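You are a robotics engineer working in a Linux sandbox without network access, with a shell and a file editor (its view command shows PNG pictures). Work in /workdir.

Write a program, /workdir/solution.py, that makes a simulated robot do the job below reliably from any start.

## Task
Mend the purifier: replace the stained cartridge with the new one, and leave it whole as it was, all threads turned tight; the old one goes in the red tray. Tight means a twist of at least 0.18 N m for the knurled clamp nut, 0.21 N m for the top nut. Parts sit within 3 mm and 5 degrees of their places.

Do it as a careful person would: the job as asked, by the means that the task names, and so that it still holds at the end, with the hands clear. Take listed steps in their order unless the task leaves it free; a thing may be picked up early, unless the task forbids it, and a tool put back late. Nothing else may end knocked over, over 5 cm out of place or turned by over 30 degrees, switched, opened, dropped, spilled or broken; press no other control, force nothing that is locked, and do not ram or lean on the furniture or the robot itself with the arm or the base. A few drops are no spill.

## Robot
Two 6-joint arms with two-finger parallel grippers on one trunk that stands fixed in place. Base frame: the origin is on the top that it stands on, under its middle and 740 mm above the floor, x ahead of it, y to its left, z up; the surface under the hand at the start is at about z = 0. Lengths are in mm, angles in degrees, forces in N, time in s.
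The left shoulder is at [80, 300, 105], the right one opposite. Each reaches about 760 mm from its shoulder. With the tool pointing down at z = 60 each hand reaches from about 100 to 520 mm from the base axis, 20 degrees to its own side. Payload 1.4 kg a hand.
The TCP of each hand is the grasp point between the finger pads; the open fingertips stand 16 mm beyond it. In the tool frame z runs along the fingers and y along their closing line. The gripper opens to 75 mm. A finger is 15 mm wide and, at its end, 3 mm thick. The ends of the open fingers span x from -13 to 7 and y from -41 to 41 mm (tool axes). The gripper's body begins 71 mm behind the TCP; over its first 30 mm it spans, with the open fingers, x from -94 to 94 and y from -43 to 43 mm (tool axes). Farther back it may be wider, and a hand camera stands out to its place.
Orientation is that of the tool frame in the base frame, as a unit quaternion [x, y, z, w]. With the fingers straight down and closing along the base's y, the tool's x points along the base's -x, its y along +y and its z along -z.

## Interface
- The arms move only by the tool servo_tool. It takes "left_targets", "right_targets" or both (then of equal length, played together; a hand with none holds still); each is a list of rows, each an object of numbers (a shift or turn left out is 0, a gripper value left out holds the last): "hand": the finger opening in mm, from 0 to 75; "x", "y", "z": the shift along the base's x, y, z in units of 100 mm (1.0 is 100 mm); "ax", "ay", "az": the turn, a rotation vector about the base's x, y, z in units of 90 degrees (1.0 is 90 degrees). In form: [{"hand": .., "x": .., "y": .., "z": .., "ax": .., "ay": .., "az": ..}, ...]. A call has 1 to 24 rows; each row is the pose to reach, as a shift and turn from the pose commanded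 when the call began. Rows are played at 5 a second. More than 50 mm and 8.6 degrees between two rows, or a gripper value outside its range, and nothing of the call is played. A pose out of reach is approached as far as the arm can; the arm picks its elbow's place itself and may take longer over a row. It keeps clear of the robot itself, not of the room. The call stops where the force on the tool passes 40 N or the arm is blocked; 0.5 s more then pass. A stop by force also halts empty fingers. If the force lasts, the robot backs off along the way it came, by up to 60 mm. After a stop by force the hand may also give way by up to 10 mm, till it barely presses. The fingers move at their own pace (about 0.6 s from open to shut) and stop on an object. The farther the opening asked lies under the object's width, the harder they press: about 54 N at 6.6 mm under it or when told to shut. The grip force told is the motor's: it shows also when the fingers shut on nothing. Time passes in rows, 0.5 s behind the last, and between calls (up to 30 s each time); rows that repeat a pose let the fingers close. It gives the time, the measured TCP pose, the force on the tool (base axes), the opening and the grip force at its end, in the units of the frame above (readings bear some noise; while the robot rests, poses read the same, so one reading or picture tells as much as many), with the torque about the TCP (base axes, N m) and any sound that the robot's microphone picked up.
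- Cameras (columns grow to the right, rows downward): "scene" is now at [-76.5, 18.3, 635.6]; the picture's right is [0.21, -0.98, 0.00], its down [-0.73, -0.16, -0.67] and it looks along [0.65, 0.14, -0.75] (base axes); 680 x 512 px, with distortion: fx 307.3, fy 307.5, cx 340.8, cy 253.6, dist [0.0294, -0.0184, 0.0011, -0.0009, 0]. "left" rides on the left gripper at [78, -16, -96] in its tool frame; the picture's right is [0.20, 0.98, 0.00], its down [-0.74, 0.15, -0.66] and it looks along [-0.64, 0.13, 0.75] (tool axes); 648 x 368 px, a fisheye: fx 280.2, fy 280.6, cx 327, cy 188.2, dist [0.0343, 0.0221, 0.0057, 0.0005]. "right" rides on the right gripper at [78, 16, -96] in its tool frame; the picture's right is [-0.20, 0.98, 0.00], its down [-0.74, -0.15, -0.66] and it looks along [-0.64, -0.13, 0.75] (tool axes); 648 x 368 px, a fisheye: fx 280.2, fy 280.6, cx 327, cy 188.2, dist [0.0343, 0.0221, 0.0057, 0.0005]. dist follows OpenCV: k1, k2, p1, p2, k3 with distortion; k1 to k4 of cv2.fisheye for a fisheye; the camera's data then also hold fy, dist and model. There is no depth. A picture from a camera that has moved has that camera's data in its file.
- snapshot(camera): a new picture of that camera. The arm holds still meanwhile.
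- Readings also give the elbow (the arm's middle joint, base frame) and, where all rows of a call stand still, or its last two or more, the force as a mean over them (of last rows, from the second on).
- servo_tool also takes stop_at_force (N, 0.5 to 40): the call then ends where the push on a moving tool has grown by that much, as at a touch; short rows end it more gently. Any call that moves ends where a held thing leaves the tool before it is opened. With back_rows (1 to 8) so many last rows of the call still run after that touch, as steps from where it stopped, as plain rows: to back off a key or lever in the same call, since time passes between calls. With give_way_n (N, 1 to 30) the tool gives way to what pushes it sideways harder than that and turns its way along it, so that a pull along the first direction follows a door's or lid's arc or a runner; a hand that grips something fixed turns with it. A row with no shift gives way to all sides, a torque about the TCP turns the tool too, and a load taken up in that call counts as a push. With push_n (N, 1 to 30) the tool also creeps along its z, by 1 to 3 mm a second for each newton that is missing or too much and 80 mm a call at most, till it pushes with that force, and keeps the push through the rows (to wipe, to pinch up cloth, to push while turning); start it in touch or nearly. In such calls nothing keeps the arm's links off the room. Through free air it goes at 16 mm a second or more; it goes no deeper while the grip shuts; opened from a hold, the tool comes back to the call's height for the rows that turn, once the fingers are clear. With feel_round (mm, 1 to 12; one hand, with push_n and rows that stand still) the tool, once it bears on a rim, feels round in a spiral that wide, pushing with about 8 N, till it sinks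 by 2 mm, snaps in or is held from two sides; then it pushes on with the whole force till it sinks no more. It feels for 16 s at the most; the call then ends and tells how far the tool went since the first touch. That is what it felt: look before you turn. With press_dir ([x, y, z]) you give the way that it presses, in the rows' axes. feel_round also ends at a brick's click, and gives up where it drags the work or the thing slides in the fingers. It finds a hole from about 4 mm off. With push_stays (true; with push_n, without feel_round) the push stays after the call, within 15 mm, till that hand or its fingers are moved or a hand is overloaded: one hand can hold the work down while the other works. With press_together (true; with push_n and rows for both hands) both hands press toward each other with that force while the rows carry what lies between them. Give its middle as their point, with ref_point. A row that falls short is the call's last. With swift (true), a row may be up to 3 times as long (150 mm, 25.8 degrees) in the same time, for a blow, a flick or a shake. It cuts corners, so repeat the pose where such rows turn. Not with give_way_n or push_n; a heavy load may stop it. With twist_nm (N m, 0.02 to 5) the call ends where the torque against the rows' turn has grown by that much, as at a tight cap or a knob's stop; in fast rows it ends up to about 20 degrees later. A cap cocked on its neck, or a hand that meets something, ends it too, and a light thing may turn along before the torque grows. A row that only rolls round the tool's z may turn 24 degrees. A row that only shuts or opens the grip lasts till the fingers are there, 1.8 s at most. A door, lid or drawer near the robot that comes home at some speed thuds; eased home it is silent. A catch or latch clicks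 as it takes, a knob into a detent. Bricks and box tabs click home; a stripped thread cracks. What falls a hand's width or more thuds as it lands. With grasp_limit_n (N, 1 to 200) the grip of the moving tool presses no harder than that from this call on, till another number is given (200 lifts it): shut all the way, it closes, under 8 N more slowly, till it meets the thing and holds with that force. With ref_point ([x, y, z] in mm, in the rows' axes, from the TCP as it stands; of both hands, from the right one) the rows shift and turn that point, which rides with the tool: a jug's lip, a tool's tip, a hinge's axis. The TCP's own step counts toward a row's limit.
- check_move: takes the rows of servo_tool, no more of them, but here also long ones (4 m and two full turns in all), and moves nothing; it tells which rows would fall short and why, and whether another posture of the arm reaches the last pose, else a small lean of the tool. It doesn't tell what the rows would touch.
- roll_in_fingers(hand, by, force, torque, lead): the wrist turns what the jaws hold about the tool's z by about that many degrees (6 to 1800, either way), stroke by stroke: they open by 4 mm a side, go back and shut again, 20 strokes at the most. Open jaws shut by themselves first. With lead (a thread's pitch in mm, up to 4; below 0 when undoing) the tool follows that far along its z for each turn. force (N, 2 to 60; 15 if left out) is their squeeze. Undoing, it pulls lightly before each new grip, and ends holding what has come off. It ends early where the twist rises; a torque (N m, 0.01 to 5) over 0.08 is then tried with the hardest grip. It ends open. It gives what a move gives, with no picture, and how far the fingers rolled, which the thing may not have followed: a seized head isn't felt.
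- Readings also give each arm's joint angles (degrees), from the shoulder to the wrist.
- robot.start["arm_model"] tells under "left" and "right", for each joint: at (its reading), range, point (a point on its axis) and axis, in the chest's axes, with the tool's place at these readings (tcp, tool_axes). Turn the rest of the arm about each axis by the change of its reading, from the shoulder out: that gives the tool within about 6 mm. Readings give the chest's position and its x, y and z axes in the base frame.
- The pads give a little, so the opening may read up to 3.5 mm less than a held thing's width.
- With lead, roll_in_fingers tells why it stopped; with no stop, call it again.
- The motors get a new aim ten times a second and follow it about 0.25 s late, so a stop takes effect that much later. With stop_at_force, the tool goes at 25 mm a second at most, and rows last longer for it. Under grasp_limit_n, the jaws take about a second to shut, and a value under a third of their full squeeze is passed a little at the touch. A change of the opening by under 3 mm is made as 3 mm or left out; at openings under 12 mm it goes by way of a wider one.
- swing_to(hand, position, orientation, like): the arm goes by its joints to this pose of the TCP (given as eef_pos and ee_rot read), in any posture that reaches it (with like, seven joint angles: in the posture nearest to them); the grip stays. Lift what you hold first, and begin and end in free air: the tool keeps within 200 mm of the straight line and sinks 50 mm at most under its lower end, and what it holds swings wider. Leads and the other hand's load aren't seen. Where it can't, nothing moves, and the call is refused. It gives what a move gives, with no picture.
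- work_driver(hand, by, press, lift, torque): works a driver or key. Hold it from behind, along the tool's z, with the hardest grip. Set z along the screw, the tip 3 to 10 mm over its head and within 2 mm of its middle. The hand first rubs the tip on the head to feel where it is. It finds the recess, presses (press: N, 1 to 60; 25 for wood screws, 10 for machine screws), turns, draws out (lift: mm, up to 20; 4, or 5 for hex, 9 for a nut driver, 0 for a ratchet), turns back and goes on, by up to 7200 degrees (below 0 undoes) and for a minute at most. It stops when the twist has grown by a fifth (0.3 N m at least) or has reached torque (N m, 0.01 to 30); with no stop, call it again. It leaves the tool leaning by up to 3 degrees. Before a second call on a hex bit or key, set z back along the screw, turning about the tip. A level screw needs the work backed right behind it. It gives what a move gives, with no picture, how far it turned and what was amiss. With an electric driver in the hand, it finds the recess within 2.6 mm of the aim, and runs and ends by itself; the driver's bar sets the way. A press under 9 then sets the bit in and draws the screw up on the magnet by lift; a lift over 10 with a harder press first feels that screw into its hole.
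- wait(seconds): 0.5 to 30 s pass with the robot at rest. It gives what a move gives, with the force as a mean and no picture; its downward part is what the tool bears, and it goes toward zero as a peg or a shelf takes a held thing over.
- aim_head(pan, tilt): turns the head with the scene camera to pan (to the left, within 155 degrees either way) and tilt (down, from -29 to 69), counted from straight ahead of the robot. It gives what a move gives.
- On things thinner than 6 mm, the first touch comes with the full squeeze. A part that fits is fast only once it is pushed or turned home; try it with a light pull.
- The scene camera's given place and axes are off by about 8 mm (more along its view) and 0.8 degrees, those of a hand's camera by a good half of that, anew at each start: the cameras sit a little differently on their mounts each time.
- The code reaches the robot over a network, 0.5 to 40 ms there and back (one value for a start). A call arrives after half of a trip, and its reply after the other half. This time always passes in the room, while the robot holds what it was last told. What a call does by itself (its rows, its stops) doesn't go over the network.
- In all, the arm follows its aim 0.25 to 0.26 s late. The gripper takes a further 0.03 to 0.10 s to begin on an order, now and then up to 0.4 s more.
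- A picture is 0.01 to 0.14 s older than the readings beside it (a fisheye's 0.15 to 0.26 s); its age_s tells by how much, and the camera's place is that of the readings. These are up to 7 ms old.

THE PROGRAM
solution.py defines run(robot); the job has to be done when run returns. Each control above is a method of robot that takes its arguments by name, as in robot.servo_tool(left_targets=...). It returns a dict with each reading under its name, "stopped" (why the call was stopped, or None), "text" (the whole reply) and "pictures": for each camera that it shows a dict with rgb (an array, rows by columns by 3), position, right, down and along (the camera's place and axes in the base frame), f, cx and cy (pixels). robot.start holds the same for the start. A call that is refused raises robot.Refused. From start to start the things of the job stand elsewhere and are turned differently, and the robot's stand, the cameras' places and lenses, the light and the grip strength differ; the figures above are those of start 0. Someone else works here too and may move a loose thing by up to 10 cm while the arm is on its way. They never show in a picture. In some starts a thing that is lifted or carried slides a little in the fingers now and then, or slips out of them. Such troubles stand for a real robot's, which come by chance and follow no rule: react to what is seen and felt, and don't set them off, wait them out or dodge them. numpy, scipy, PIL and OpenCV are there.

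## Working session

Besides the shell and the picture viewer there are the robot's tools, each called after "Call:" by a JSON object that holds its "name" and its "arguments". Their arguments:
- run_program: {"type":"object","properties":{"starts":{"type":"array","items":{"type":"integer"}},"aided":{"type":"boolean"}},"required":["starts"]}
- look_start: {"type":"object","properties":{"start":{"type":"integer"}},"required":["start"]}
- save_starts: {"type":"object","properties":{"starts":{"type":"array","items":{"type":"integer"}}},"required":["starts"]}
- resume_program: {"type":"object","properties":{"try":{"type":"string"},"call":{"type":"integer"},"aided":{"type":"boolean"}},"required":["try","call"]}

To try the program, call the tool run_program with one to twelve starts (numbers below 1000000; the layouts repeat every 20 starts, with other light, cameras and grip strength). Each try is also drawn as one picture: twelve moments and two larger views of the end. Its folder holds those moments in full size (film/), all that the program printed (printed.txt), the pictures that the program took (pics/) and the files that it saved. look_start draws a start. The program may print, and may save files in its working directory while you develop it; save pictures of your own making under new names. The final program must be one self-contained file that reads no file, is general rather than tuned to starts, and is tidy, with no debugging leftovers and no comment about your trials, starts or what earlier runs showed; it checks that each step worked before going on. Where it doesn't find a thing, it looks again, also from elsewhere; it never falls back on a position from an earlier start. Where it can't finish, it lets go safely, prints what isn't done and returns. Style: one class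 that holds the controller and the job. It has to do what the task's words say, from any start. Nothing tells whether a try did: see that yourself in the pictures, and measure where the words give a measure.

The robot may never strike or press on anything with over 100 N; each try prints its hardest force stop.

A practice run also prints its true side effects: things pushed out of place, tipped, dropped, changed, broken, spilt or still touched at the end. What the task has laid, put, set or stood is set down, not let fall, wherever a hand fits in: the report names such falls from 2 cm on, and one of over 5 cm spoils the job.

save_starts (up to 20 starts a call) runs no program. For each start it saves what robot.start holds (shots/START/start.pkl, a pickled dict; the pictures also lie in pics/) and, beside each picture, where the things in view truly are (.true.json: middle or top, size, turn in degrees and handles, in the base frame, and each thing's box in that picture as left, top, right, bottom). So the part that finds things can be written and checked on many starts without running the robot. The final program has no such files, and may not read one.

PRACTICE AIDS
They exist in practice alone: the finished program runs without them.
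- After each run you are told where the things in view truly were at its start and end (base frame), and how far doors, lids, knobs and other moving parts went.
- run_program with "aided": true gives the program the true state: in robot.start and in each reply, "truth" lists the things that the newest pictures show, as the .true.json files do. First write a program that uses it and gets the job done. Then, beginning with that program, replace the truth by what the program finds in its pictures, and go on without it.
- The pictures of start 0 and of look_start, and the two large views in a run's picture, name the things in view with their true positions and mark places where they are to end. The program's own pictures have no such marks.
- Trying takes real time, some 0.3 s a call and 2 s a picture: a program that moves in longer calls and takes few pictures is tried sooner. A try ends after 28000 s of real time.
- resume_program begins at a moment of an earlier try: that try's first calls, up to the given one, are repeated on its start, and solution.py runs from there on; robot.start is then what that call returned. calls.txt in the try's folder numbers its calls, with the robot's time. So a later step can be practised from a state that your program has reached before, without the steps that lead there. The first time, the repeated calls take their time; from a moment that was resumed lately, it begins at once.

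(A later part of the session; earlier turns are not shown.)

```bash
cd /workdir; cat src/h_rod.py src/i_job.py; cat dev/dbg.py dev/r2.py dev/build.py
```

```text
    # ------------------------------------------------------------ working on the rod

    def on_axis(self, underside, heading):
        """The tool's pose that has the held part upright on the rod's axis with its underside at this height."""
        middle = self.purifier[:3, 3] + (underside + PARTS[self.held.name].height / 2) * UP
        return holding_upright(self.held.grip, middle, heading)

    def underside(self):
        return (self.tool(self.held.hand) @ self.held.grip)[2, 3] - PARTS[self.held.name].height / 2

    def grip_on_rod(self, name, *destinations):
        """Grip the topmost part of the purifier, if possible with a hand that reaches the destinations."""
        size, place = PARTS[name], self.on_rod(name)
        plan = self.plan_carry(name, place, *destinations) or self.plan_carry(name, place)
        if plan is None:
            raise RuntimeError(f"no hand can get at the {name}")
        hand, heading = plan.hand, heading_of(plan.tool)
        rise = self.purifier_top() + 22 - (size.seat + size.height - size.grip)
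        while solve_joints(self.arms[hand], lifted(plan.tool, rise)) is None:
            rise -= 4
        self.begin(plan, rise, name)
        view = self.look(hand)
        if not self.sight_purifier(hand, view):
            self.drift += 25 * DRIFT
            self.face_purifier(hand)
            raise RuntimeError("the purifier was not made out")
        if self.above_seat:
            self.spot_on_rod(name, view)

        def target():
            return holding_upright(plan.grip, self.on_rod(name).middle + self.above_seat * UP, heading)

        self.settle(hand, lifted(target(), rise - self.above_seat), 2.0)
        self.settle(hand, target(), 2.0)
        self.sight_purifier(hand, self.look(hand))
        self.settle(hand, target(), 0.6)
        self.shut(hand, name, plan.grip)
        return heading

    def turn(self, nut, heading, bias, pace=22.0, **options):
        """Turn the gripped nut till the hand has this heading, leaning on it upward by bias mm."""
        hand, size = self.held.hand, PARTS[self.held.name]
        lead = size.lead / 360
        turns = np.linspace(0, heading - nut.heading, int(abs(heading - nut.heading) / pace) + 2)[1:]
        targets = [self.on_axis(nut.height + bias + lead * turn, nut.heading + turn) for turn in (*turns, turns[-1])]
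        stopped = self.play(hand, targets, touching=True, swift=pace > 8, **options)
        turned = turns[-1] / 2 + wrapped(heading_of(self.tool(hand)) - nut.heading - turns[-1] / 2)
        nut.heading, nut.height, nut.turned = nut.heading + turned, nut.height + lead * turned, nut.turned + turned
        self.above_seat, self.drift = nut.height - size.seat, self.drift + DRIFT / 4
        return stopped

    def regrip(self, nut, heading):
        """Open the fingers round the nut, swing to this heading and grip it again."""
        hand, size = self.held.hand, PARTS[self.held.name]
        back = np.linspace(nut.heading, heading, int(abs(heading - nut.heading) / 22) + 2)
        targets = [self.on_axis(nut.height, turn) for turn in (nut.heading, *back, heading, heading)]
        if self.play(hand, targets, {1: size.width + 10, len(targets) - 1: 0}, touching=True, swift=True):
            raise RuntimeError(f"the {hand} hand was stopped")
        nut.heading = heading

    def start_turning(self, heading):
        """The state of the gripped nut, with the headings between which the hand can turn it."""
        held = self.held
        first, last = self.swing(held.hand, held.name, held.grip, self.on_rod(held.name).middle, heading)
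        return Record(heading=heading, height=self.underside(), turned=0.0, first=first, last=last)

    def unscrew(self, heading):
        """Turn the gripped nut back, at the last with a light pull, till it comes away."""
        nut, size = self.start_turning(heading), PARTS[self.held.name]
        for stroke in range(45):
            if stroke:
                self.regrip(nut, nut.first)
            self.turn(nut, nut.last, 8 if self.above_seat > 4 * size.lead else 1)
            if self.underside() > nut.height + 4.5:
                back = np.linspace(nut.heading, heading, int(abs(heading - nut.heading) / 7) + 2)
                self.play(self.held.hand, [self.on_axis(nut.height + 9, turn) for turn in back], touching=True)
                return
        raise RuntimeError(f"the {self.held.name} doesn't come off")

    def pull_off(self, name, *destinations):
        """Get the topmost part off the rod and into a hand."""
        heading = self.grip_on_rod(name, *destinations)
        hand = self.held.hand
        if PARTS[name].lead:
            self.unscrew(heading)
        self.stack.remove(name)
        self.above_seat, self.drift = 0.0, self.drift + DRIFT
        if self.slide(hand, self.on_axis(ROD_TIP + 14, heading), 12, touching=True):
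            raise RuntimeError(f"the {name} sticks")
        self.measure_grip(self.look(hand))

    def take_aim(self):
        """Look where the held part and the purifier are."""
        view = self.look(self.held.hand)
        self.measure_grip(view)
        self.sight_purifier(self.held.hand, view)

    def hover(self, target):
        """Come down gently on the target, and let later aims make up for half of the miss."""
        hand = self.held.hand
        self.play(hand, [lifted(target, height) for height in (4.5, 4.5, 2, 0)], touching=True)
        aim, read = self.aims[hand], self.read_pose(hand)
        miss = np.r_[read[:3, 3] - aim[:3, 3], turn_of(read @ inv(aim))]
        self.aims[hand] = nudged(aim, np.clip(miss, -2, 2) / 2, aim[:3, 3])

    def pass_gate(self, gate, heading):
        """Dab the held part down, on a widening spiral, till it goes past an edge at this height."""
        hand = self.held.hand
        self.slide(hand, self.on_axis(gate + 7, heading), 10, touching=True)
        for dab in range(32):
            if dab % 4 == 0:
                self.take_aim()
                self.hover(self.on_axis(gate + 3, heading))
            offset = moved(pose(turn=[0, 0, 137.5 * dab]), [0.42 * np.sqrt(dab), 0, 0])
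            target = pose(offset) @ self.on_axis(gate, heading)
            self.hover(lifted(target, 2))
            self.play(hand, [lifted(target, -depth) for depth in (0.5, 2.5, 4.5)], touching=True)
            if self.underside() < gate - 2:
                return
        raise RuntimeError(f"the {self.held.name} doesn't go down the rod")

    def screw_on(self, heading):
        """Run the held nut down its thread and tighten it."""
        nut, size = self.start_turning(heading), PARTS[self.held.name]
        for stroke in range(45):
            if stroke:
                self.regrip(nut, nut.last)
            near = nut.turned < -4.6 * 360
            if self.turn(nut, nut.first, -3, 5 if near else 22, twist_nm=0.3):
                return
        raise RuntimeError(f"the {self.held.name} doesn't get tight")

    def bring_over_rod(self, name):
        """Fetch a loose part and hold it above the rod; the hand's heading."""
        place = self.on_rod(name)
        self.pick_up(name, place)
        plan = self.plan_place(self.held.hand, name, self.held.grip, place)
        if plan is None:
            raise RuntimeError(f"the {name} sits badly in the fingers")
        self.travel(plan.hand, lifted(plan.tool, place.rise))
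        self.take_aim()
        self.settle(plan.hand, self.on_axis(ROD_TIP + 12, heading_of(plan.tool)), 1.5)
        return heading_of(plan.tool)

    def put_on(self, name):
        """Bring a part down the rod to its seat, a nut screwed tight, and see that it is there."""
        size, on_rod = PARTS[name], name in self.stack
        heading = self.grip_on_rod(name) if on_rod else self.bring_over_rod(name)
        hand, rest = self.held.hand, size.seat + 6 * size.lead
        for gate in size.gates:
            if self.underside() > gate - 2:
                self.pass_gate(gate, heading)
        if self.underside() > rest + 8:
            self.slide(hand, self.on_axis(rest + 4, heading), 6, touching=True)
        if not on_rod and abs(self.press_down(hand, self.on_axis(rest, heading), 8)) > 3:
            raise RuntimeError(f"the {name} doesn't reach its seat")
        self.stack += [] if on_rod else [name]
        self.above_seat, self.drift = self.underside() - size.seat, self.drift + DRIFT
        if size.lead:
            self.screw_on(heading)
        self.let_go(self.purifier_top() + 22 - (size.seat + size.height - size.grip))
        view = self.look(hand)
        self.sight_purifier(hand, view)
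        if not self.spot_on_rod(name, view) or abs(self.above_seat) > 2:
            raise RuntimeError(f"the {name} is not on its seat")
        self.above_seat = 0.0
        self.fitted.append(name)

    # ------------------------------------------------------------ the job

    def find_dropped(self):
        """Look where a part that left the fingers has got to."""
        name, hand, left_at = self.dropped.name, self.dropped.hand, self.dropped.pose
        self.set_fingers(hand, wide_for(name))
        if name in self.stack:
            self.stack.remove(name)
            self.above_seat = 0.0
        if norm(left_at[:2, 3] - self.purifier[:2, 3]) < 40:
            self.leave_rod(hand)
            view = self.look(hand)
            self.sight_purifier(hand, view)
            if self.spot_on_rod(name, view):
                self.stack.append(name)
        if name not in self.stack and not self.spot_part(name, self.look(hand)):
            self.seek_part(name)
        self.dropped = None

    def lies_in_tray(self, name):
        return name in self.loose and np.all(np.abs(inv(self.tray) @ self.loose[name])[:2, 3] < [48, 38])

    def step(self):
        """Do what the state of the job asks for next; False when nothing is left."""
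        old, new = "old cartridge", "new cartridge"
        if self.dropped:
            self.find_dropped()
        elif self.held and self.held.name in self.stack:
            self.let_go(0)
        elif self.held and self.held.name == old:
            self.discard()
        elif self.held:
            self.park()
        elif old in self.stack and tilt_of(self.loose[new]) > 45:
            self.stand_up(new, self.on_rod(new))
        elif self.stack[-1:] == [old]:
            self.pull_off(old, self.in_tray(old))
        elif old in self.stack:
            self.pull_off(self.stack[-1])
        elif not self.lies_in_tray(old):
            self.pick_up(old, self.in_tray(old))
        elif self.fitted != ORDER:
            self.put_on(ORDER[len(self.fitted)])
        else:
            return False
        return True

    def mend(self):
        self.survey()
        setbacks = 0
        while setbacks < 12:
            try:
                if not self.step():
                    break
            except (RuntimeError, self.robot.Refused) as trouble:
                print(f"Setback: {trouble}.")
                setbacks += 1
        for hand in HANDS:
            self.rest(hand)


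# ---------------- development harness
import pickle, time, base64, sys, traceback
T0=time.time()
np.set_printoptions(precision=1, suppress=True, linewidth=190)
class Dev(Mender):
    n=0; shots=0; log=None; tag=''
    def say(self,*a,show=False):
        if self.log is None: self.log=open('log.txt','w')
        line=f"[{self.n} t{self.reading['clock']:.0f}] "+' '.join(str(np.round(x,2)) if isinstance(x,(float,np.floating)) else str(x) for x in a)
        self.log.write(line+'\n'); self.log.flush()
        if show: print(line)
    def call(self,control,**k):
        r=Mender.call(self,control,**k); self.n+=1
        extra={a:b for a,b in r.items() if not a.startswith(('left_','right_','chest','head','text','clock','stopped','truth','pictures','taken','left joints','right joints'))}
        if r.get('stopped') or extra: self.say('  !',control,r.get('stopped'),extra)
        return r
    def state(self): return {k:v for k,v in self.__dict__.items() if k not in('robot','log','reading')}
    def checkpoint(self,tag):
        pickle.dump(self.state(),open(f'state{self.n}.pkl','wb')); self.say('checkpoint',tag)
    def look(self,camera):
        v=Mender.look(self,camera); p=self.reading['pictures'][camera]
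        pickle.dump(dict(pic=p,camera=camera,pose=v.pose,tool=v.tool,opening=v.opening,state=self.state(),reading={a:b for a,b in self.reading.items() if a!='pictures'}),open(f'v{self.n}.pkl','wb'))
        return v
    def sight_purifier(self,hand,view):
        a=view.tool.copy(); p=self.purifier; ok=Mender.sight_purifier(self,hand,view); self.say('  sight',hand,ok,view.tool[:3,3]-a[:3,3],turn_of(view.tool@inv(a)),LAST[0],'drift',(self.purifier-p)[:2,3],round(turn_of(self.purifier@inv(p))[2],1)); return ok
    def measure_grip(self,view):
        a=view.tool@self.held.grip; ok=Mender.measure_grip(self,view); b=view.tool@self.held.grip
        self.say('  grip',self.held.name,ok,(b[:3,3]-a[:3,3])@pose(turn=[0,0,heading_of(view.tool)])[:3,:3],turn_of(b@inv(a))@view.tool[:3,:3],LAST[0],'w',view.opening); return ok
    def spot_part(self,name,view):
        ok=Mender.spot_part(self,name,view); self.say('  spot',name,ok,self.loose[name][:3,3] if ok else '',self.loose[name][:3,2] if ok else '',LAST[1]); return ok
    def spot_tray(self,view):
        ok=Mender.spot_tray(self,view); self.say('  spot tray',ok,self.tray[:3,3] if ok else '',LAST[1]); return ok
    def brief(self,tag,hand,show=False):
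        l=self.reading; T=self.tool(hand); o=self.purifier[:3,3]
        at=(T@self.held.grip)[:3,3]-o-UP*PARTS[self.held.name].height/2 if self.held else moved(T,GRIP_POINT)-o
        self.say(tag,at,'hd',round(heading_of(T),1),'F',l[hand+'_ft_force'],'T',l[hand+'_ft_torque'],'w',l[hand+'_gripper_width'],show=show)
    def turn(self,nut,heading,*a,**k):
        r=Mender.turn(self,nut,heading,*a,**k); self.brief(f'  turn {nut.turned:.0f} h{nut.height:.1f} {a} {r}',self.held.hand); return r
    def regrip(self,nut,heading):
        try: Mender.regrip(self,nut,heading)
        finally: self.brief('  regrip',self.held.hand)
    def hover(self,target):
        Mender.hover(self,target); self.hov=self.bottom()
    def bottom(self):
        T=self.tool(self.held.hand); return (moved(T@self.held.grip,[0,0,-PARTS[self.held.name].height/2])-self.purifier[:3,3])@pose(turn=[0,0,heading_of(T)])[:3,:3]
    def underside(self):
        if sys._getframe(1).f_code.co_name=='pass_gate': self.say('    dab',self.held.name,self.hov,self.bottom(),self.reading[self.held.hand+'_ft_force'])
        return Mender.underside(self)
    def pass_gate(self,gate,heading):
        n=self.n; Mender.pass_gate(self,gate,heading); self.say('  GATE',self.held.name,gate,'calls',self.n-n,self.bottom())
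    def spot_on_rod(self,name,view):
        ok=Mender.spot_on_rod(self,name,view); self.say('  on rod',name,ok,self.above_seat,LAST[0]); return ok
    def step(self):
        self.checkpoint(f'stack {self.stack[-1:]} held {self.held and self.held.name} fitted {len(self.fitted)} wall {time.time()-T0:.0f}')
        try: return Mender.step(self)
        except Exception as e:
            self.say('SETBACK',repr(e),[f'{f.name}:{f.lineno}' for f in traceback.extract_tb(e.__traceback__)][1:],show=True); raise
    def press_down(self,hand,*a):
        r=Mender.press_down(self,hand,*a); self.brief(f'  press {r:.1f}',hand); return r
    def shut(self,hand,name,grip):
        self.brief('  before shut '+name,hand); Mender.shut(self,hand,name,grip); self.brief('  shut',hand)
    def travel(self,hand,goal,opening=None):
        Mender.travel(self,hand,goal,opening); T=self.tool(hand); self.say('  travel',hand,goal[:3,3],'hd',round(heading_of(T)),'pitch',round(np.degrees(np.arcsin(-T[2,0]))),'miss',T[:3,3]-goal[:3,3],'w',self.opening(hand))
LAST=['','']
_fit_edges,_find_body=fit_edges,find_body
def fit_edges(*a,**k):
    f=_fit_edges(*a,**k); LAST[0]=f's{f.support:.2f} n{f.count}'; return f
def find_body(*a,**k):
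    f=_find_body(*a,**k); LAST[1]=[f'{x.score:.2f}/{x.support:.2f}' for x in f]; return f
def make(robot):
    m=Dev(robot)
    if STATE:
        s=pickle.loads(base64.b64decode(STATE)); m.__dict__.update(s)
    return m
def run(robot):
    m=make(robot)
    if STATE: m.survey=lambda:None; m.state=lambda:{k:v for k,v in m.__dict__.items() if k not in('robot','log','reading','survey','state')}
    try: m.mend()
    except Exception: m.say(traceback.format_exc()[-700:],show=True)
    m.say('END fitted',m.fitted,f'wall {time.time()-T0:.0f}',show=True)
"build.py [experiment.py [state.pkl]] -> solution.py"
import sys,glob,base64,pickle
src=''.join(open(f).read() for f in sorted(glob.glob('/workdir/src/[a-z]_*.py')))
if len(sys.argv)>1:
    st=''
    if len(sys.argv)>2:
        d=pickle.load(open(sys.argv[2],'rb')); d=d.get('state',d); st=base64.b64encode(pickle.dumps(d)).decode()
    src+=open('/workdir/dev/dbg.py').read()+f'\nSTATE={st!r}\n'+open(sys.argv[1]).read()
compile(src,'solution.py','exec'); open('/workdir/solution.py','w').write(src); print(len(src.splitlines()),'lines')
```

```bash
cd /workdir; cat src/c_vision.py src/d_find.py
```

```text
# ---------------------------------------------------------------- cameras and colours

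TABLE_RGB = np.array([125.0, 82.0, 50.0])
# How things look once a picture is balanced to give the table the colour above.
SHADES = {
    "table": [(125, 82, 50), (70, 45, 27), (160, 115, 85), (140, 85, 40)],
    "wood": [(170, 135, 85), (110, 88, 55)],
    "white": [(200, 200, 195), (135, 135, 130), (150, 132, 115)],
    "black": [(30, 30, 30), (62, 62, 62), (58, 48, 44)],
    "blue": [(45, 95, 190), (22, 42, 90), (75, 115, 180), (75, 90, 108), (48, 58, 72)],
    "orange": [(225, 122, 28), (195, 108, 42), (135, 70, 22)],
    "brass": [(150, 114, 50), (110, 82, 32), (105, 68, 20), (65, 43, 12)],
    "red": [(160, 42, 38), (90, 20, 18), (190, 80, 72)],
}


def colour_features(rgb):
    red, green, blue = np.moveaxis(np.log(np.asarray(rgb, np.float32) + 6), -1, 0)
    return np.stack([(red - green) / 0.06, (blue - green) / 0.09, (red + green + blue) / 0.75], -1)


def colour_maps(image):
    """For each colour, how likely each pixel is to show it."""
    features = colour_features(np.maximum(cv2.GaussianBlur(image, (0, 0), 0.8), 0))
    maps = {name: sum((1 + np.sum((features - shade) ** 2, -1) / 8) ** -5 for shade in colour_features(shades))
            for name, shades in SHADES.items()}
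    total = sum(maps.values())
    return {name: weight / total for name, weight in maps.items()}


def lens_of(picture):
    return Record(focal=np.array([picture["f"], picture["fy"]]), centre=np.array([picture["cx"], picture["cy"]]),
                  dist=np.array(picture["dist"], float), fisheye=picture["model"] == "fisheye")


def given_pose(picture):
    result = pose(picture["position"])
    result[:3, :3] = Rotation.from_matrix(np.array([picture[k] for k in ("right", "down", "along")]).T).as_matrix()
    return result


def pixels(view, points):
    """Where points of the base frame show in the view."""
    local, k = (points - view.pose[:3, 3]) @ view.pose[:3, :3], view.lens.dist
    if view.lens.fisheye:
        across = np.hypot(local[..., 0], local[..., 1]) + 1e-9
        angle = np.arctan2(across, local[..., 2])
        flat = local[..., :2] * (angle * np.polyval([*k[::-1], 1], angle ** 2) / across)[..., None]
    else:
        x, y = np.clip(np.moveaxis(local[..., :2] / np.maximum(local[..., 2:], 1), -1, 0), -1.6, 1.6)
        square = x * x + y * y
        gain = np.polyval([k[4], k[1], k[0], 1], square)
        flat = np.stack([x * gain + 2 * k[2] * x * y + k[3] * (square + 2 * x * x),
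                         y * gain + 2 * k[3] * x * y + k[2] * (square + 2 * y * y)], -1)
    return flat * view.lens.focal + view.lens.centre


def rays(view, spots):
    """The directions in the base frame that these pixels look along."""
    flat = (np.asarray(spots, float) - view.lens.centre) / view.lens.focal
    if view.lens.fisheye:
        angles = np.linspace(0, 1.6, 400)
        angle = np.interp(norm(flat, axis=1), angles * np.polyval([*view.lens.dist[::-1], 1], angles ** 2), angles)
        local = np.c_[unit(flat) * np.sin(angle)[:, None], np.cos(angle)]
    else:
        local = np.c_[cv2.undistortPoints(flat[:, None], np.eye(3), view.lens.dist)[:, 0], np.ones(len(flat))]
    return unit(local) @ view.pose[:3, :3].T


def sampled(image, spots):
    spots = np.asarray(spots, np.float32)
    grid = spots if spots.ndim == 3 else spots[None]
    values = cv2.remap(image, grid[..., 0], grid[..., 1], cv2.INTER_LINEAR, borderMode=cv2.BORDER_CONSTANT)
    return values if spots.ndim == 3 else values[0]


def in_frame(view, spots, margin=4):
    height, width = view.image.shape[:2]
    inside = np.all((spots > margin) & (spots < [width - 1 - margin, height - 1 - margin]), -1)
    return inside & (norm((spots - view.lens.centre) / view.lens.focal, axis=-1) < 1.1)


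def make_view(picture, camera_pose, tool=None, opening=0.0):
    """A picture with the pose of its camera, balanced on the colour of the table."""
    view = Record(lens=lens_of(picture), pose=camera_pose, tool=tool, opening=opening)
    image = picture["rgb"].astype(np.float32)
    spots = np.mgrid[3:image.shape[1]:6, 3:image.shape[0]:6].reshape(2, -1).T
    colours = image[spots[:, 1], spots[:, 0]] + 1
    ratios = colours[:, 1:] / colours[:, :1]
    table = np.all((ratios > [0.5, 0.25]) & (ratios < [0.76, 0.58]), 1) & (rays(view, spots)[:, 2] < -0.6)
    if table.sum() > 100:
        image *= (TABLE_RGB / np.median(colours[table], 0)).astype(np.float32)
    view.image = cv2.GaussianBlur(image, (0, 0), 0.5)
    view.colours = colour_maps(image)
    return view


# ---------------------------------------------------------------- fitting models to edges

def silhouette(solid, eye, spacing):
    """Points along the solid's outline as seen from the eye, with tangents and outward normals."""
    middle = solid.core.mean(0)
    sight, offsets = unit(middle - eye), solid.core - eye
    across = unit(np.cross(sight, [0.3, 0.5, 0.8]))
    flat = offsets @ np.c_[across, np.cross(sight, across)] / np.maximum(offsets @ sight, 1)[:, None]
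    corners = solid.core[cv2.convexHull(flat.astype(np.float32), returnPoints=False)[:, 0]]
    sides = np.roll(corners, -1, 0) - corners
    normals = unit(np.cross(corners - eye, sides))
    normals *= np.sign(np.sum(normals * (corners - middle), 1))[:, None]
    lengths = np.r_[0, np.cumsum(norm(sides, axis=1))]
    place = np.interp(np.arange(spacing / 2, lengths[-1], spacing), lengths, np.arange(len(lengths)))
    side, share = place.astype(int), place[:, None] % 1
    return corners[side] + share * sides[side] + solid.fillet * normals[side], unit(sides)[side], normals[side]


def unhidden(view, points, screens):
    """Which points are hidden neither by the fingers nor by the screens, pairs of pose and solids."""
    toward = view.pose[:3, 3] - points
    reach = norm(toward, axis=1)[:, None]
    steps = np.arange(2.5, min(reach.max(), 420), 2.5)
    path = points[:, None] + unit(toward)[:, None] * np.minimum(steps, reach)[..., None]
    clear = in_frame(view, pixels(view, points))
    for placed, solids in screens:
        local = moved(inv(placed), path)
        for solid in solids:
            clear &= solid.distance(local).min(1) > 0.2
    if view.tool is not None:
        clear &= finger_distance(moved(inv(view.tool), path), view.opening).min(1) > 1.0
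    return clear


def model_edges(view, solids, placed, screens, with_rims):
    """The edges of a body that the view should show, in the body's axes."""
    eye, edges = moved(inv(placed), view.pose[:3, 3]), []
    for solid in solids:
        lines = [(*silhouette(solid, eye, max(2.0, norm(eye) / 90)), solid.colour)]
        for rim, facing in solid.rims if with_rims else []:
            if (eye - rim[0]) @ facing > 0:
                outward = unit(rim - rim.mean(0))
                inner = (solid.distance(rim + outward) < 0.5) | (outward @ unit(eye - rim.mean(0)) > 0.2)
                lines.append((rim[inner], np.cross(UP, outward)[inner], outward[inner], None))
        others = [(placed, [other for other in solids if other is not solid]), *screens]
        for points, tangents, normals, colour in lines:
            seen = unhidden(view, moved(placed, points), others) if len(points) else []
            if np.any(seen):
                edges.append(Record(points=points[seen], tangents=tangents[seen], normals=normals[seen], colour=colour))
    return edges


def projected_edge(view, edge, placed):
    """An edge's pixels and its outward normals in the picture."""
    spots, ahead, beside = (pixels(view, moved(placed, edge.points + 0.1 * step))
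                            for step in (0, edge.tangents, edge.normals))
    across = unit(ahead - spots)[:, ::-1] * [-1, 1]
    return spots, across * np.sign(np.sum(across * (beside - spots), 1))[:, None]


def match_edge(view, edge, placed, reach):
    """Search across an edge for where it is in the picture: spots, normals and weights."""
    spots, across = projected_edge(view, edge, placed)
    along = across[:, ::-1] * [-1, 1]
    offsets = np.arange(-reach - 3, reach + 3.1, 0.5)
    line = spots[:, None] + offsets[:, None] * across[:, None]
    profile = sum(sampled(view.image, line + step * along[:, None]) for step in (-1, 0, 1)) / 3
    contrast = 10 * norm(profile[:, 8:-4] - profile[:, 4:-8], axis=2) / np.sqrt(profile[:, 6:-6].mean(2) + 40)
    score, offsets = contrast, offsets[6:-6]
    if edge.colour:
        likeness = sampled(view.colours[edge.colour], line)
        score = contrast * (0.15 + likeness[:, :-12]) * (1.2 - likeness[:, 12:])
    rows = np.arange(len(spots))
    rough = np.argmax(np.minimum(score, 30 + 0.2 * score) * np.exp(-0.5 * (offsets / reach) ** 2), 1)
    best = np.argmax(contrast * (np.abs(np.arange(len(offsets)) - rough[:, None]) <= 2), 1).clip(1, len(offsets) - 2)
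    before, peak, after = (contrast[rows, best + step] for step in (-1, 0, 1))
    shift = offsets[best] + 0.25 * np.clip((before - after) / np.minimum(before - 2 * peak + after, -1e-6), -2, 2)
    weights = np.clip((score[rows, rough] - 4) / 14, 0, 1) * (peak >= np.maximum(before, after))
    return spots + shift[:, None] * across, across, weights


def match_shift(view, edges, placed, reach):
    """Like match_edge for a body that may be far off: all its edges are slid together."""
    spots, across = map(np.concatenate, zip(*(projected_edge(view, edge, placed) for edge in edges)))
    shifts = np.mgrid[-reach:reach + 1:2, -reach:reach + 1:2].reshape(2, -1).T
    score = np.zeros(len(shifts))
    for edge in edges:
        if edge.colour not in (None, "table"):
            own, outward = projected_edge(view, edge, placed)
            inside, outside = (sampled(view.colours[edge.colour], shifts[:, None] + own + side * outward)
                               for side in (-4, 4))
            score += np.sum(inside * (1.2 - outside), 1)
    best = shifts[np.argmax((score + 1) * (1 - 0.2 * np.sum(shifts ** 2, 1) / reach ** 2))]
    return spots + best, across, np.full(len(spots), 20.0)


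def fit_edges(view, edges_at, start, prior, pivot, reaches):
    """Fit a body's pose to the picture, given the covariance of its shift and its turn about the pivot.

    support is the share of its visible edges that were found where they should be."""
    change, stiffness = np.zeros(6), inv(prior)
    result = Record(pose=start, change=change, covariance=prior, support=0.0, count=0)
    for reach in reaches:
        edges = edges_at(result.pose, reach)
        if not edges:
            return Record(pose=start, change=np.zeros(6), covariance=prior, support=0.0, count=0)
        points = np.vstack([edge.points for edge in edges])
        if reach > 12:
            spots, across, weights = match_shift(view, edges, result.pose, reach)
        else:
            matches = [match_edge(view, edge, result.pose, reach) for edge in edges]
            spots, across, weights = map(np.concatenate, zip(*matches))

        def misses(trial):
            return np.sum((pixels(view, moved(nudged(start, trial, pivot), points)) - spots) * across, 1)

        for width in (0.5, 0.3, 0.2, 0.2):
            miss = misses(change)
            slopes = np.array([misses(change + 0.01 * axis) - miss for axis in np.eye(6)]).T / 0.01
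            trust = weights / (1 + (miss / (width * reach + 0.2)) ** 2) / (0.4 * reach + 0.2) ** 2
            covariance = inv(slopes.T @ (trust[:, None] * slopes) + stiffness)
            change = change - covariance @ (slopes.T @ (trust * miss) + stiffness @ change)
        found = (weights > 0.2) & (np.abs(misses(change)) < 1.0)
        result = Record(pose=nudged(start, change, pivot), change=change, covariance=covariance,
                        support=found.mean(), count=int(found.sum()))
    return result


def fit_body(view, solids, start, prior, screens=(), pivot=None, reaches=(20, 9, 6, 4, 3, 2, 2)):
    return fit_edges(view, lambda placed, reach: model_edges(view, solids, placed, screens, reach <= 6),
                     start, prior, start[:3, 3] if pivot is None else pivot, reaches)


def spread(shift, turn, axes=np.eye(4)):
    """The covariance of a shift and a turn with these deviations along these axes."""
    frame = np.kron(np.eye(2), axes[:3, :3])
    return frame @ np.diag(np.r_[np.broadcast_to(shift, 3), np.broadcast_to(turn, 3)] ** 2.0) @ frame.T


def finger_edges(view):
    """The outline of both fingers in tool axes."""
    eye, edges = moved(inv(view.tool), view.pose[:3, 3]), []
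    for side in (-1, 1):
        lines = [(FINGER_BACK, 1, (3, 14, 16))]
        if view.opening / 2 - side * eye[1] > 10:
            lines.append((FINGER_FRONT, -1, (4, 24)))
        for corners, outward, counts in lines:
            corners = (corners + [0, view.opening / 2, 0]) * [1, side, 1]
            for first, last, count in zip(corners, corners[1:], counts):
                share = np.linspace(0.25, 0.75, count) if count < 5 else np.linspace(0.08, 0.85, count)
                edges.append(Record(points=first + share[:, None] * (last - first), colour="black",
                                    tangents=np.tile(unit(last - first), (count, 1)),
                                    normals=np.tile([0, outward * side, 0] if count > 3 else UP, (count, 1))))
    return edges


# ---------------------------------------------------------------- finding things

def outlines(view, solids, placed):
    """The solids' outlines in the picture with their colours, the farthest first."""
    eye = moved(inv(placed), view.pose[:3, 3])
    ordered = sorted(solids, key=lambda solid: -norm(solid.core.mean(0) - eye))
    return [(pixels(view, moved(placed, silhouette(solid, eye, 3.0)[0])), solid.colour) for solid in ordered]


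def open_pixels(view, screens):
    """A mask of the pixels that show neither the hand's own fingers nor one of the screens."""
    height, width = view.image.shape[:2]
    spots = np.mgrid[0:height:4, 0:width:4][::-1].reshape(2, -1).T + 1.5
    clear = in_frame(view, spots, 0)
    if view.tool is not None:
        path = view.pose[:3, 3] + rays(view, spots)[:, None] * np.arange(50, 180, 3.0)[:, None]
        clear &= finger_distance(moved(inv(view.tool), path), view.opening).min(1) > 1.5
    mask = np.kron(clear.reshape(-(-height // 4), -1), np.ones((4, 4))).astype(np.uint8)[:height, :width].copy()
    for placed, solids in screens:
        if (placed[:3, 3] - view.pose[:3, 3]) @ view.pose[:3, 2] > 30:
            for outline, _ in outlines(view, solids, placed):
                cv2.fillPoly(mask, [np.int32(np.round(outline))], 0)
    return mask > 0


def resemblance(view, solids, placed, usable):
    """From 0 to 1, how well the colours in and round the body's outline agree with it."""
    drawn = outlines(view, solids, placed)
    corners = np.vstack([outline for outline, _ in drawn])
    rim = int(np.clip(0.12 * np.ptp(corners, axis=0).min(), 2, 12))
    left, top = np.maximum(np.floor(corners.min(0)).astype(int) - rim - 1, 0)
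    right, bottom = np.maximum(np.ceil(corners.max(0)).astype(int) + rim + 2, 0)
    window = np.s_[top:bottom, left:right]
    labels = np.zeros(usable[window].shape, np.uint8)
    if not labels.size:
        return 0.0
    for label, (outline, _) in enumerate(drawn, 1):
        cv2.fillPoly(labels, [np.int32((outline - [left, top]) * 16)], label, shift=4)
    scores, areas = [], []
    for label, (_, colour) in enumerate(drawn, 1):
        inside = (labels == label) & usable[window]
        if colour and inside.sum() > 5:
            around = cv2.dilate(inside.astype(np.uint8), np.ones((2 * rim + 1,) * 2)) > 0
            around &= (labels == 0) & usable[window]
            likeness = view.colours[colour][window]
            spill = likeness[around].mean() if around.any() and colour != "table" else 0.0
            scores.append(likeness[inside].mean() * (1 - 0.8 * spill))
            areas.append(inside.sum())
    whole = cv2.contourArea(cv2.convexHull(corners.astype(np.float32)))
    return np.average(scores, weights=np.sqrt(areas)) * min(1.0, 1.8 * sum(areas) / whole) if scores else 0.0


def stances_of(name):
    """The poses that a part can rest in on a level top."""
    size = PARTS[name]
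    lying = [pose(size.radius * UP, [0, 0, yaw]) @ pose(turn=[0, 90, 0]) for yaw in range(0, 360, 15)]
    return [pose(size.height / 2 * UP), *lying]


def find_body(view, solids, stances, floor_at, screens=(), last=None):
    """Fit the body at its last place and at patches of its first solid's colour; the fits, best first.

    floor_at gives the height that the body would rest on at a place, or None where it can't be."""
    usable, eye, key = open_pixels(view, screens), view.pose[:3, 3], solids[0]
    mask = ((view.colours[key.colour] > 0.45) & usable).astype(np.uint8)
    _, _, sizes, middles = cv2.connectedComponentsWithStats(cv2.morphologyEx(mask, cv2.MORPH_OPEN, np.ones((2, 2))))
    guesses = [] if last is None else [(resemblance(view, solids, last, usable), last)]
    for area, ray in zip(sizes[1:, cv2.CC_STAT_AREA], rays(view, middles)[1:]):
        trials = []
        for stance in stances if ray[2] < -0.2 else []:
            middle = moved(stance, key.core.mean(0))
            floor = floor_at(eye + ray * (middle[2] - eye[2]) / ray[2])
            if floor is not None:
                distance = (middle[2] + floor - eye[2]) / ray[2]
                placed = pose(eye + ray * distance - middle) @ stance
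                if 0.06 < area / (np.ptp(key.core, axis=0).max() * view.lens.focal[0] / distance) ** 2 < 3:
                    trials.append((resemblance(view, solids, placed, usable), placed))
        guesses += sorted(trials, key=lambda trial: -trial[0])[:2]
    fits = []
    for score, placed in sorted(guesses, key=lambda guess: -guess[0])[:4]:
        if score > 0.15:
            size = np.ptp(np.vstack([solid.core for solid in solids]), axis=0).max()
            scale = size * view.lens.focal[0] / norm(placed[:3, 3] - eye)
            reaches = [reach for reach in (16, 12, 9, 6) if reach < scale / 4] + [4, 3, 2, 2]
            prior = spread([15, 15, 0.5 if view.tool is None else 4], [0.7, 0.7, 12])
            fit = fit_body(view, solids, placed, prior, screens, reaches=reaches)
            fit.score = resemblance(view, solids, fit.pose, usable) * min(1.0, 0.4 + fit.support)
            fits.append(fit)
    return sorted(fits, key=lambda fit: -fit.score)


def find_leaflet(view):
    """The pose of the leaning leaflet, from the nearest long line between table and white, or None."""
    along = np.arange(-205, 206, 10.0)
    fronts, middles = np.mgrid[330:580:5, -400:451:25].reshape(2, -1)
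    found = []
    for yaw in range(-24, 25, 2):
        def shown(colour, back, height):
            line = moved(pose(turn=[0, 0, yaw]), np.c_[np.full_like(along, back), along, np.full_like(along, height)])
            return sampled(view.colours[colour], pixels(view, np.c_[fronts, middles, 0 * fronts][:, None] + line))

        scores = np.mean(shown("table", -9, 0) * shown("white", 5, 7) * (0.5 + 0.5 * shown("white", 110, 150)), 1)
        found += [(score, front, middle, yaw) for score, front, middle in zip(scores, fronts, middles) if score > 0.35]
    if not found:
        return None
    _, front, middle, yaw = max(found, key=lambda line: line[0] - line[1] / 600)
    return pose([front, middle, 0], [0, 0, yaw]) @ pose(turn=[0, LEAFLET_LEAN, 0])


def bare_table(view, points, screens=()):
    """Which points of the table the view shows as bare, and which it shows at all."""
    spots = pixels(view, points)
    seen = sampled(open_pixels(view, screens).astype(np.float32), spots) > 0.9
    return seen & (sampled(view.colours["table"], spots) > 0.4), seen
```

```bash
cd /workdir/runs; ls 016_start4 | head -5; for s in 0 1 4 6 9 11 13 16; do echo == $s; grep -E "GATE|SETBACK|END" 016_start$s/log.txt | cut -c1-190 | head -14; done
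```

```text
calls.txt
film
film.png
log.txt
pics
== 0
[189 t323]   GATE new cartridge 144 calls 5 [ -0.7   0.2 138.4]
[194 t330]   GATE new cartridge 31.8 calls 5 [-1.2 -0.2 27.2]
[220 t360]   GATE disc 144 calls 5 [  0.3  -0.5 139.9]
[301 t454] SETBACK RuntimeError("the disc doesn't go down the rod") ['step:1493', 'put_on:1434', 'pass_gate:1561', 'pass_gate:1402']
[330 t485]   GATE disc 144 calls 5 [ -0.3   0.2 138.8]
[411 t578] SETBACK RuntimeError("the disc doesn't go down the rod") ['step:1493', 'put_on:1434', 'pass_gate:1561', 'pass_gate:1402']
[439 t609]   GATE disc 144 calls 5 [ -0.4   0.8 138.3]
[520 t702] SETBACK RuntimeError("the disc doesn't go down the rod") ['step:1493', 'put_on:1434', 'pass_gate:1561', 'pass_gate:1402']
[550 t734]   GATE disc 144 calls 5 [ -1.    0.7 139.5]
[631 t828] SETBACK RuntimeError("the disc doesn't go down the rod") ['step:1493', 'put_on:1434', 'pass_gate:1561', 'pass_gate:1402']
[660 t859]   GATE disc 144 calls 5 [  0.1  -0.4 138.9]
[741 t953] SETBACK RuntimeError("the disc doesn't go down the rod") ['step:1493', 'put_on:1434', 'pass_gate:1561', 'pass_gate:1402']
[771 t986]   GATE disc 144 calls 5 [  0.1   0.3 139.6]
[852 t1079]   GATE disc 102 calls 81 [  0.4  -1.3 100. ]
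== 1
[215 t366]   GATE new cartridge 144 calls 5 [ -0.6  -0.1 139.7]
[220 t374]   GATE new cartridge 31.8 calls 5 [-0.9  0.6 27.3]
[234 t391] SETBACK RuntimeError('no hand can get at the disc') ['step:1493', 'put_on:1430', 'bring_over_rod:1418', 'pick_up:1253', 'stand_up:1244']
[234 t391] SETBACK RuntimeError('no hand can get at the disc') ['step:1493', 'put_on:1430', 'bring_over_rod:1418', 'pick_up:1253', 'stand_up:1244']
[234 t391] SETBACK RuntimeError('no hand can get at the disc') ['step:1493', 'put_on:1430', 'bring_over_rod:1418', 'pick_up:1253', 'stand_up:1244']
[234 t391] SETBACK RuntimeError('no hand can get at the disc') ['step:1493', 'put_on:1430', 'bring_over_rod:1418', 'pick_up:1253', 'stand_up:1244']
[234 t391] SETBACK RuntimeError('no hand can get at the disc') ['step:1493', 'put_on:1430', 'bring_over_rod:1418', 'pick_up:1253', 'stand_up:1244']
[234 t391] SETBACK RuntimeError('no hand can get at the disc') ['step:1493', 'put_on:1430', 'bring_over_rod:1418', 'pick_up:1253', 'stand_up:1244']
[234 t391] SETBACK RuntimeError('no hand can get at the disc') ['step:1493', 'put_on:1430', 'bring_over_rod:1418', 'pick_up:1253', 'stand_up:1244']
[234 t391] SETBACK RuntimeError('no hand can get at the disc') ['step:1493', 'put_on:1430', 'bring_over_rod:1418', 'pick_up:1253', 'stand_up:1244']
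[234 t391] SETBACK RuntimeError('no hand can get at the disc') ['step:1493', 'put_on:1430', 'bring_over_rod:1418', 'pick_up:1253', 'stand_up:1244']
[234 t391] SETBACK RuntimeError('no hand can get at the disc') ['step:1493', 'put_on:1430', 'bring_over_rod:1418', 'pick_up:1253', 'stand_up:1244']
[234 t391] SETBACK RuntimeError('no hand can get at the disc') ['step:1493', 'put_on:1430', 'bring_over_rod:1418', 'pick_up:1253', 'stand_up:1244']
[234 t391] SETBACK RuntimeError('no hand can get at the disc') ['step:1493', 'put_on:1430', 'bring_over_rod:1418', 'pick_up:1253', 'stand_up:1244']
== 4
[275 t421] SETBACK RuntimeError("the new cartridge doesn't go down the rod") ['step:1493', 'put_on:1434', 'pass_gate:1561', 'pass_gate:1402']
[383 t548] SETBACK RuntimeError("the new cartridge doesn't go down the rod") ['step:1493', 'put_on:1434', 'pass_gate:1561', 'pass_gate:1402']
[442 t616]   GATE new cartridge 144 calls 35 [ -2.8  -1.3 124.6]
[447 t623]   GATE new cartridge 31.8 calls 5 [-0.5 -0.6 24.1]
[474 t654]   GATE disc 144 calls 7 [ -0.3  -0.4 138.9]
[479 t660]   GATE disc 102 calls 5 [-1.  -0.5 96. ]
[508 t691]   GATE clamp nut 144 calls 5 [ -1.    0.4 138.9]
[588 t835]   GATE housing 144 calls 5 [ -0.3  -0.5 139.5]
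[593 t842]   GATE housing 38 calls 5 [-0.6 -0.3 34.3]
[618 t870]   GATE top nut 144 calls 5 [ -1.    1.  139.8]
[657 t972] END fitted ['new cartridge', 'disc', 'clamp nut', 'housing', 'top nut'] wall 2308
== 6
[196 t332]   GATE new cartridge 144 calls 5 [ -0.4   0.7 139. ]
[201 t340]   GATE new cartridge 31.8 calls 5 [-1.3  0.  27. ]
[224 t368]   GATE disc 144 calls 5 [ -0.2   0.6 139. ]
[305 t462] SETBACK RuntimeError("the disc doesn't go down the rod") ['step:1493', 'put_on:1434', 'pass_gate:1561', 'pass_gate:1402']
[332 t494]   GATE disc 144 calls 5 [ -0.9  -0.5 139.4]
[413 t588] SETBACK RuntimeError("the disc doesn't go down the rod") ['step:1493', 'put_on:1434', 'pass_gate:1561', 'pass_gate:1402']
[440 t620]   GATE disc 144 calls 5 [ -0.3  -0.1 139. ]
[521 t714] SETBACK RuntimeError("the disc doesn't go down the rod") ['step:1493', 'put_on:1434', 'pass_gate:1561', 'pass_gate:1402']
[547 t745]   GATE disc 144 calls 5 [ -0.4   0.5 139.4]
[628 t838] SETBACK RuntimeError("the disc doesn't go down the rod") ['step:1493', 'put_on:1434', 'pass_gate:1561', 'pass_gate:1402']
[656 t871]   GATE disc 144 calls 5 [ -0.1   0.6 138.7]
[713 t937]   GATE disc 102 calls 57 [-0.2 -0.1 98.7]
[714 t938] SETBACK RuntimeError("the disc doesn't reach its seat") ['step:1493', 'put_on:1438']
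[743 t972]   GATE disc 144 calls 5 [ -0.7   0.5 139.6]
== 9
[229 t378]   GATE new cartridge 144 calls 5 [ -0.   -0.1 139.8]
[234 t385]   GATE new cartridge 31.8 calls 5 [-0.8 -0.4 28.1]
[258 t411]   GATE disc 144 calls 5 [ -0.8   0.1 139.4]
[339 t504] SETBACK RuntimeError("the disc doesn't go down the rod") ['step:1493', 'put_on:1434', 'pass_gate:1561', 'pass_gate:1402']
[369 t536]   GATE disc 144 calls 5 [ -0.5   0.2 139.2]
[450 t630] SETBACK RuntimeError("the disc doesn't go down the rod") ['step:1493', 'put_on:1434', 'pass_gate:1561', 'pass_gate:1402']
[480 t662]   GATE disc 144 calls 5 [ -0.5  -0.1 140.1]
[561 t755] SETBACK RuntimeError("the disc doesn't go down the rod") ['step:1493', 'put_on:1434', 'pass_gate:1561', 'pass_gate:1402']
[590 t786]   GATE disc 144 calls 5 [  0.2  -0.6 138.9]
[671 t879] SETBACK RuntimeError("the disc doesn't go down the rod") ['step:1493', 'put_on:1434', 'pass_gate:1561', 'pass_gate:1402']
[673 t883] SETBACK RuntimeError('the left hand was stopped on its way') ['step:1483', 'park:1220', 'travel:1574', 'travel:841']
[674 t884] SETBACK RuntimeError('the left hand was stopped on its way') ['step:1483', 'park:1220', 'travel:1574', 'travel:841']
[675 t885] SETBACK RuntimeError('the left hand was stopped on its way') ['step:1483', 'park:1220', 'travel:1574', 'travel:841']
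[676 t887] SETBACK RuntimeError('the left hand was stopped on its way') ['step:1483', 'park:1220', 'travel:1574', 'travel:841']
== 11
[204 t345]   GATE new cartridge 144 calls 5 [ -0.1   0.8 139.5]
[209 t352]   GATE new cartridge 31.8 calls 5 [-0.8  0.1 27.9]
[234 t381]   GATE disc 144 calls 5 [ -0.7   0.3 139.5]
[315 t474] SETBACK RuntimeError("the disc doesn't go down the rod") ['step:1493', 'put_on:1434', 'pass_gate:1561', 'pass_gate:1402']
[340 t504]   GATE disc 144 calls 5 [ -0.4   0.2 139.6]
[421 t596] SETBACK RuntimeError("the disc doesn't go down the rod") ['step:1493', 'put_on:1434', 'pass_gate:1561', 'pass_gate:1402']
[451 t630]   GATE disc 144 calls 5 [  0.    0.1 139.5]
[532 t722] SETBACK RuntimeError("the disc doesn't go down the rod") ['step:1493', 'put_on:1434', 'pass_gate:1561', 'pass_gate:1402']
[560 t755]   GATE disc 144 calls 5 [ -0.4   0.2 140.3]
[641 t847] SETBACK RuntimeError("the disc doesn't go down the rod") ['step:1493', 'put_on:1434', 'pass_gate:1561', 'pass_gate:1402']
[669 t879]   GATE disc 144 calls 5 [ -0.3  -0.2 139.5]
[750 t972] SETBACK RuntimeError("the disc doesn't go down the rod") ['step:1493', 'put_on:1434', 'pass_gate:1561', 'pass_gate:1402']
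[777 t1003]   GATE disc 144 calls 5 [  0.1   0.8 139.3]
[828 t1062]   GATE disc 102 calls 51 [-0.   0.1 98.7]
== 13
[235 t377]   GATE new cartridge 144 calls 5 [ -1.6  -0.9 139.1]
[240 t384]   GATE new cartridge 31.8 calls 5 [-0.9  0.1 28.2]
[323 t493] SETBACK RuntimeError('the disc could not be picked up') ['step:1493', 'put_on:1430', 'bring_over_rod:1418', 'pick_up:1263']
[397 t592] SETBACK RuntimeError('the disc could not be picked up') ['step:1493', 'put_on:1430', 'bring_over_rod:1418', 'pick_up:1263']
[481 t700] SETBACK RuntimeError('the disc could not be picked up') ['step:1493', 'put_on:1430', 'bring_over_rod:1418', 'pick_up:1263']
[556 t800] SETBACK RuntimeError('the disc could not be picked up') ['step:1493', 'put_on:1430', 'bring_over_rod:1418', 'pick_up:1263']
[635 t905] SETBACK RuntimeError('the disc could not be picked up') ['step:1493', 'put_on:1430', 'bring_over_rod:1418', 'pick_up:1263']
[712 t1007] SETBACK RuntimeError('the disc could not be picked up') ['step:1493', 'put_on:1430', 'bring_over_rod:1418', 'pick_up:1263']
[789 t1108] SETBACK RuntimeError('the disc could not be picked up') ['step:1493', 'put_on:1430', 'bring_over_rod:1418', 'pick_up:1263']
[870 t1213] SETBACK RuntimeError('the disc could not be picked up') ['step:1493', 'put_on:1430', 'bring_over_rod:1418', 'pick_up:1263']
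[949 t1317] SETBACK RuntimeError('the disc could not be picked up') ['step:1493', 'put_on:1430', 'bring_over_rod:1418', 'pick_up:1263']
[1032 t1425] SETBACK RuntimeError('the disc could not be picked up') ['step:1493', 'put_on:1430', 'bring_over_rod:1418', 'pick_up:1263']
[1115 t1532] SETBACK RuntimeError('the disc could not be picked up') ['step:1493', 'put_on:1430', 'bring_over_rod:1418', 'pick_up:1263']
[1196 t1637] SETBACK RuntimeError('the disc could not be picked up') ['step:1493', 'put_on:1430', 'bring_over_rod:1418', 'pick_up:1263']
== 16
[229 t383]   GATE new cartridge 144 calls 5 [ -0.1   0.1 139.1]
[234 t390]   GATE new cartridge 31.8 calls 5 [-0.7 -0.7 29.4]
[257 t416]   GATE disc 144 calls 5 [ -0.3  -0.1 138.8]
[338 t511] SETBACK RuntimeError("the disc doesn't go down the rod") ['step:1493', 'put_on:1434', 'pass_gate:1561', 'pass_gate:1402']
[363 t539]   GATE disc 144 calls 5 [ -0.3  -0.3 140.8]
[444 t634] SETBACK RuntimeError("the disc doesn't go down the rod") ['step:1493', 'put_on:1434', 'pass_gate:1561', 'pass_gate:1402']
[473 t666]   GATE disc 144 calls 5 [ -0.5   0.3 138.6]
[554 t761] SETBACK RuntimeError("the disc doesn't go down the rod") ['step:1493', 'put_on:1434', 'pass_gate:1561', 'pass_gate:1402']
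[582 t792]   GATE disc 144 calls 5 [  0.1   0.2 139.2]
[663 t887] SETBACK RuntimeError("the disc doesn't go down the rod") ['step:1493', 'put_on:1434', 'pass_gate:1561', 'pass_gate:1402']
[692 t919]   GATE disc 144 calls 5 [ -0.3   0.  138.9]
[697 t924]   GATE disc 102 calls 5 [ 0.8 -0.3 99.4]
[701 t928] SETBACK RuntimeError('the disc is not on its seat') ['step:1493', 'put_on:1447']
[705 t931] SETBACK RuntimeError('the purifier was not made out') ['step:1493', 'put_on:1430', 'grip_on_rod:1308']
```

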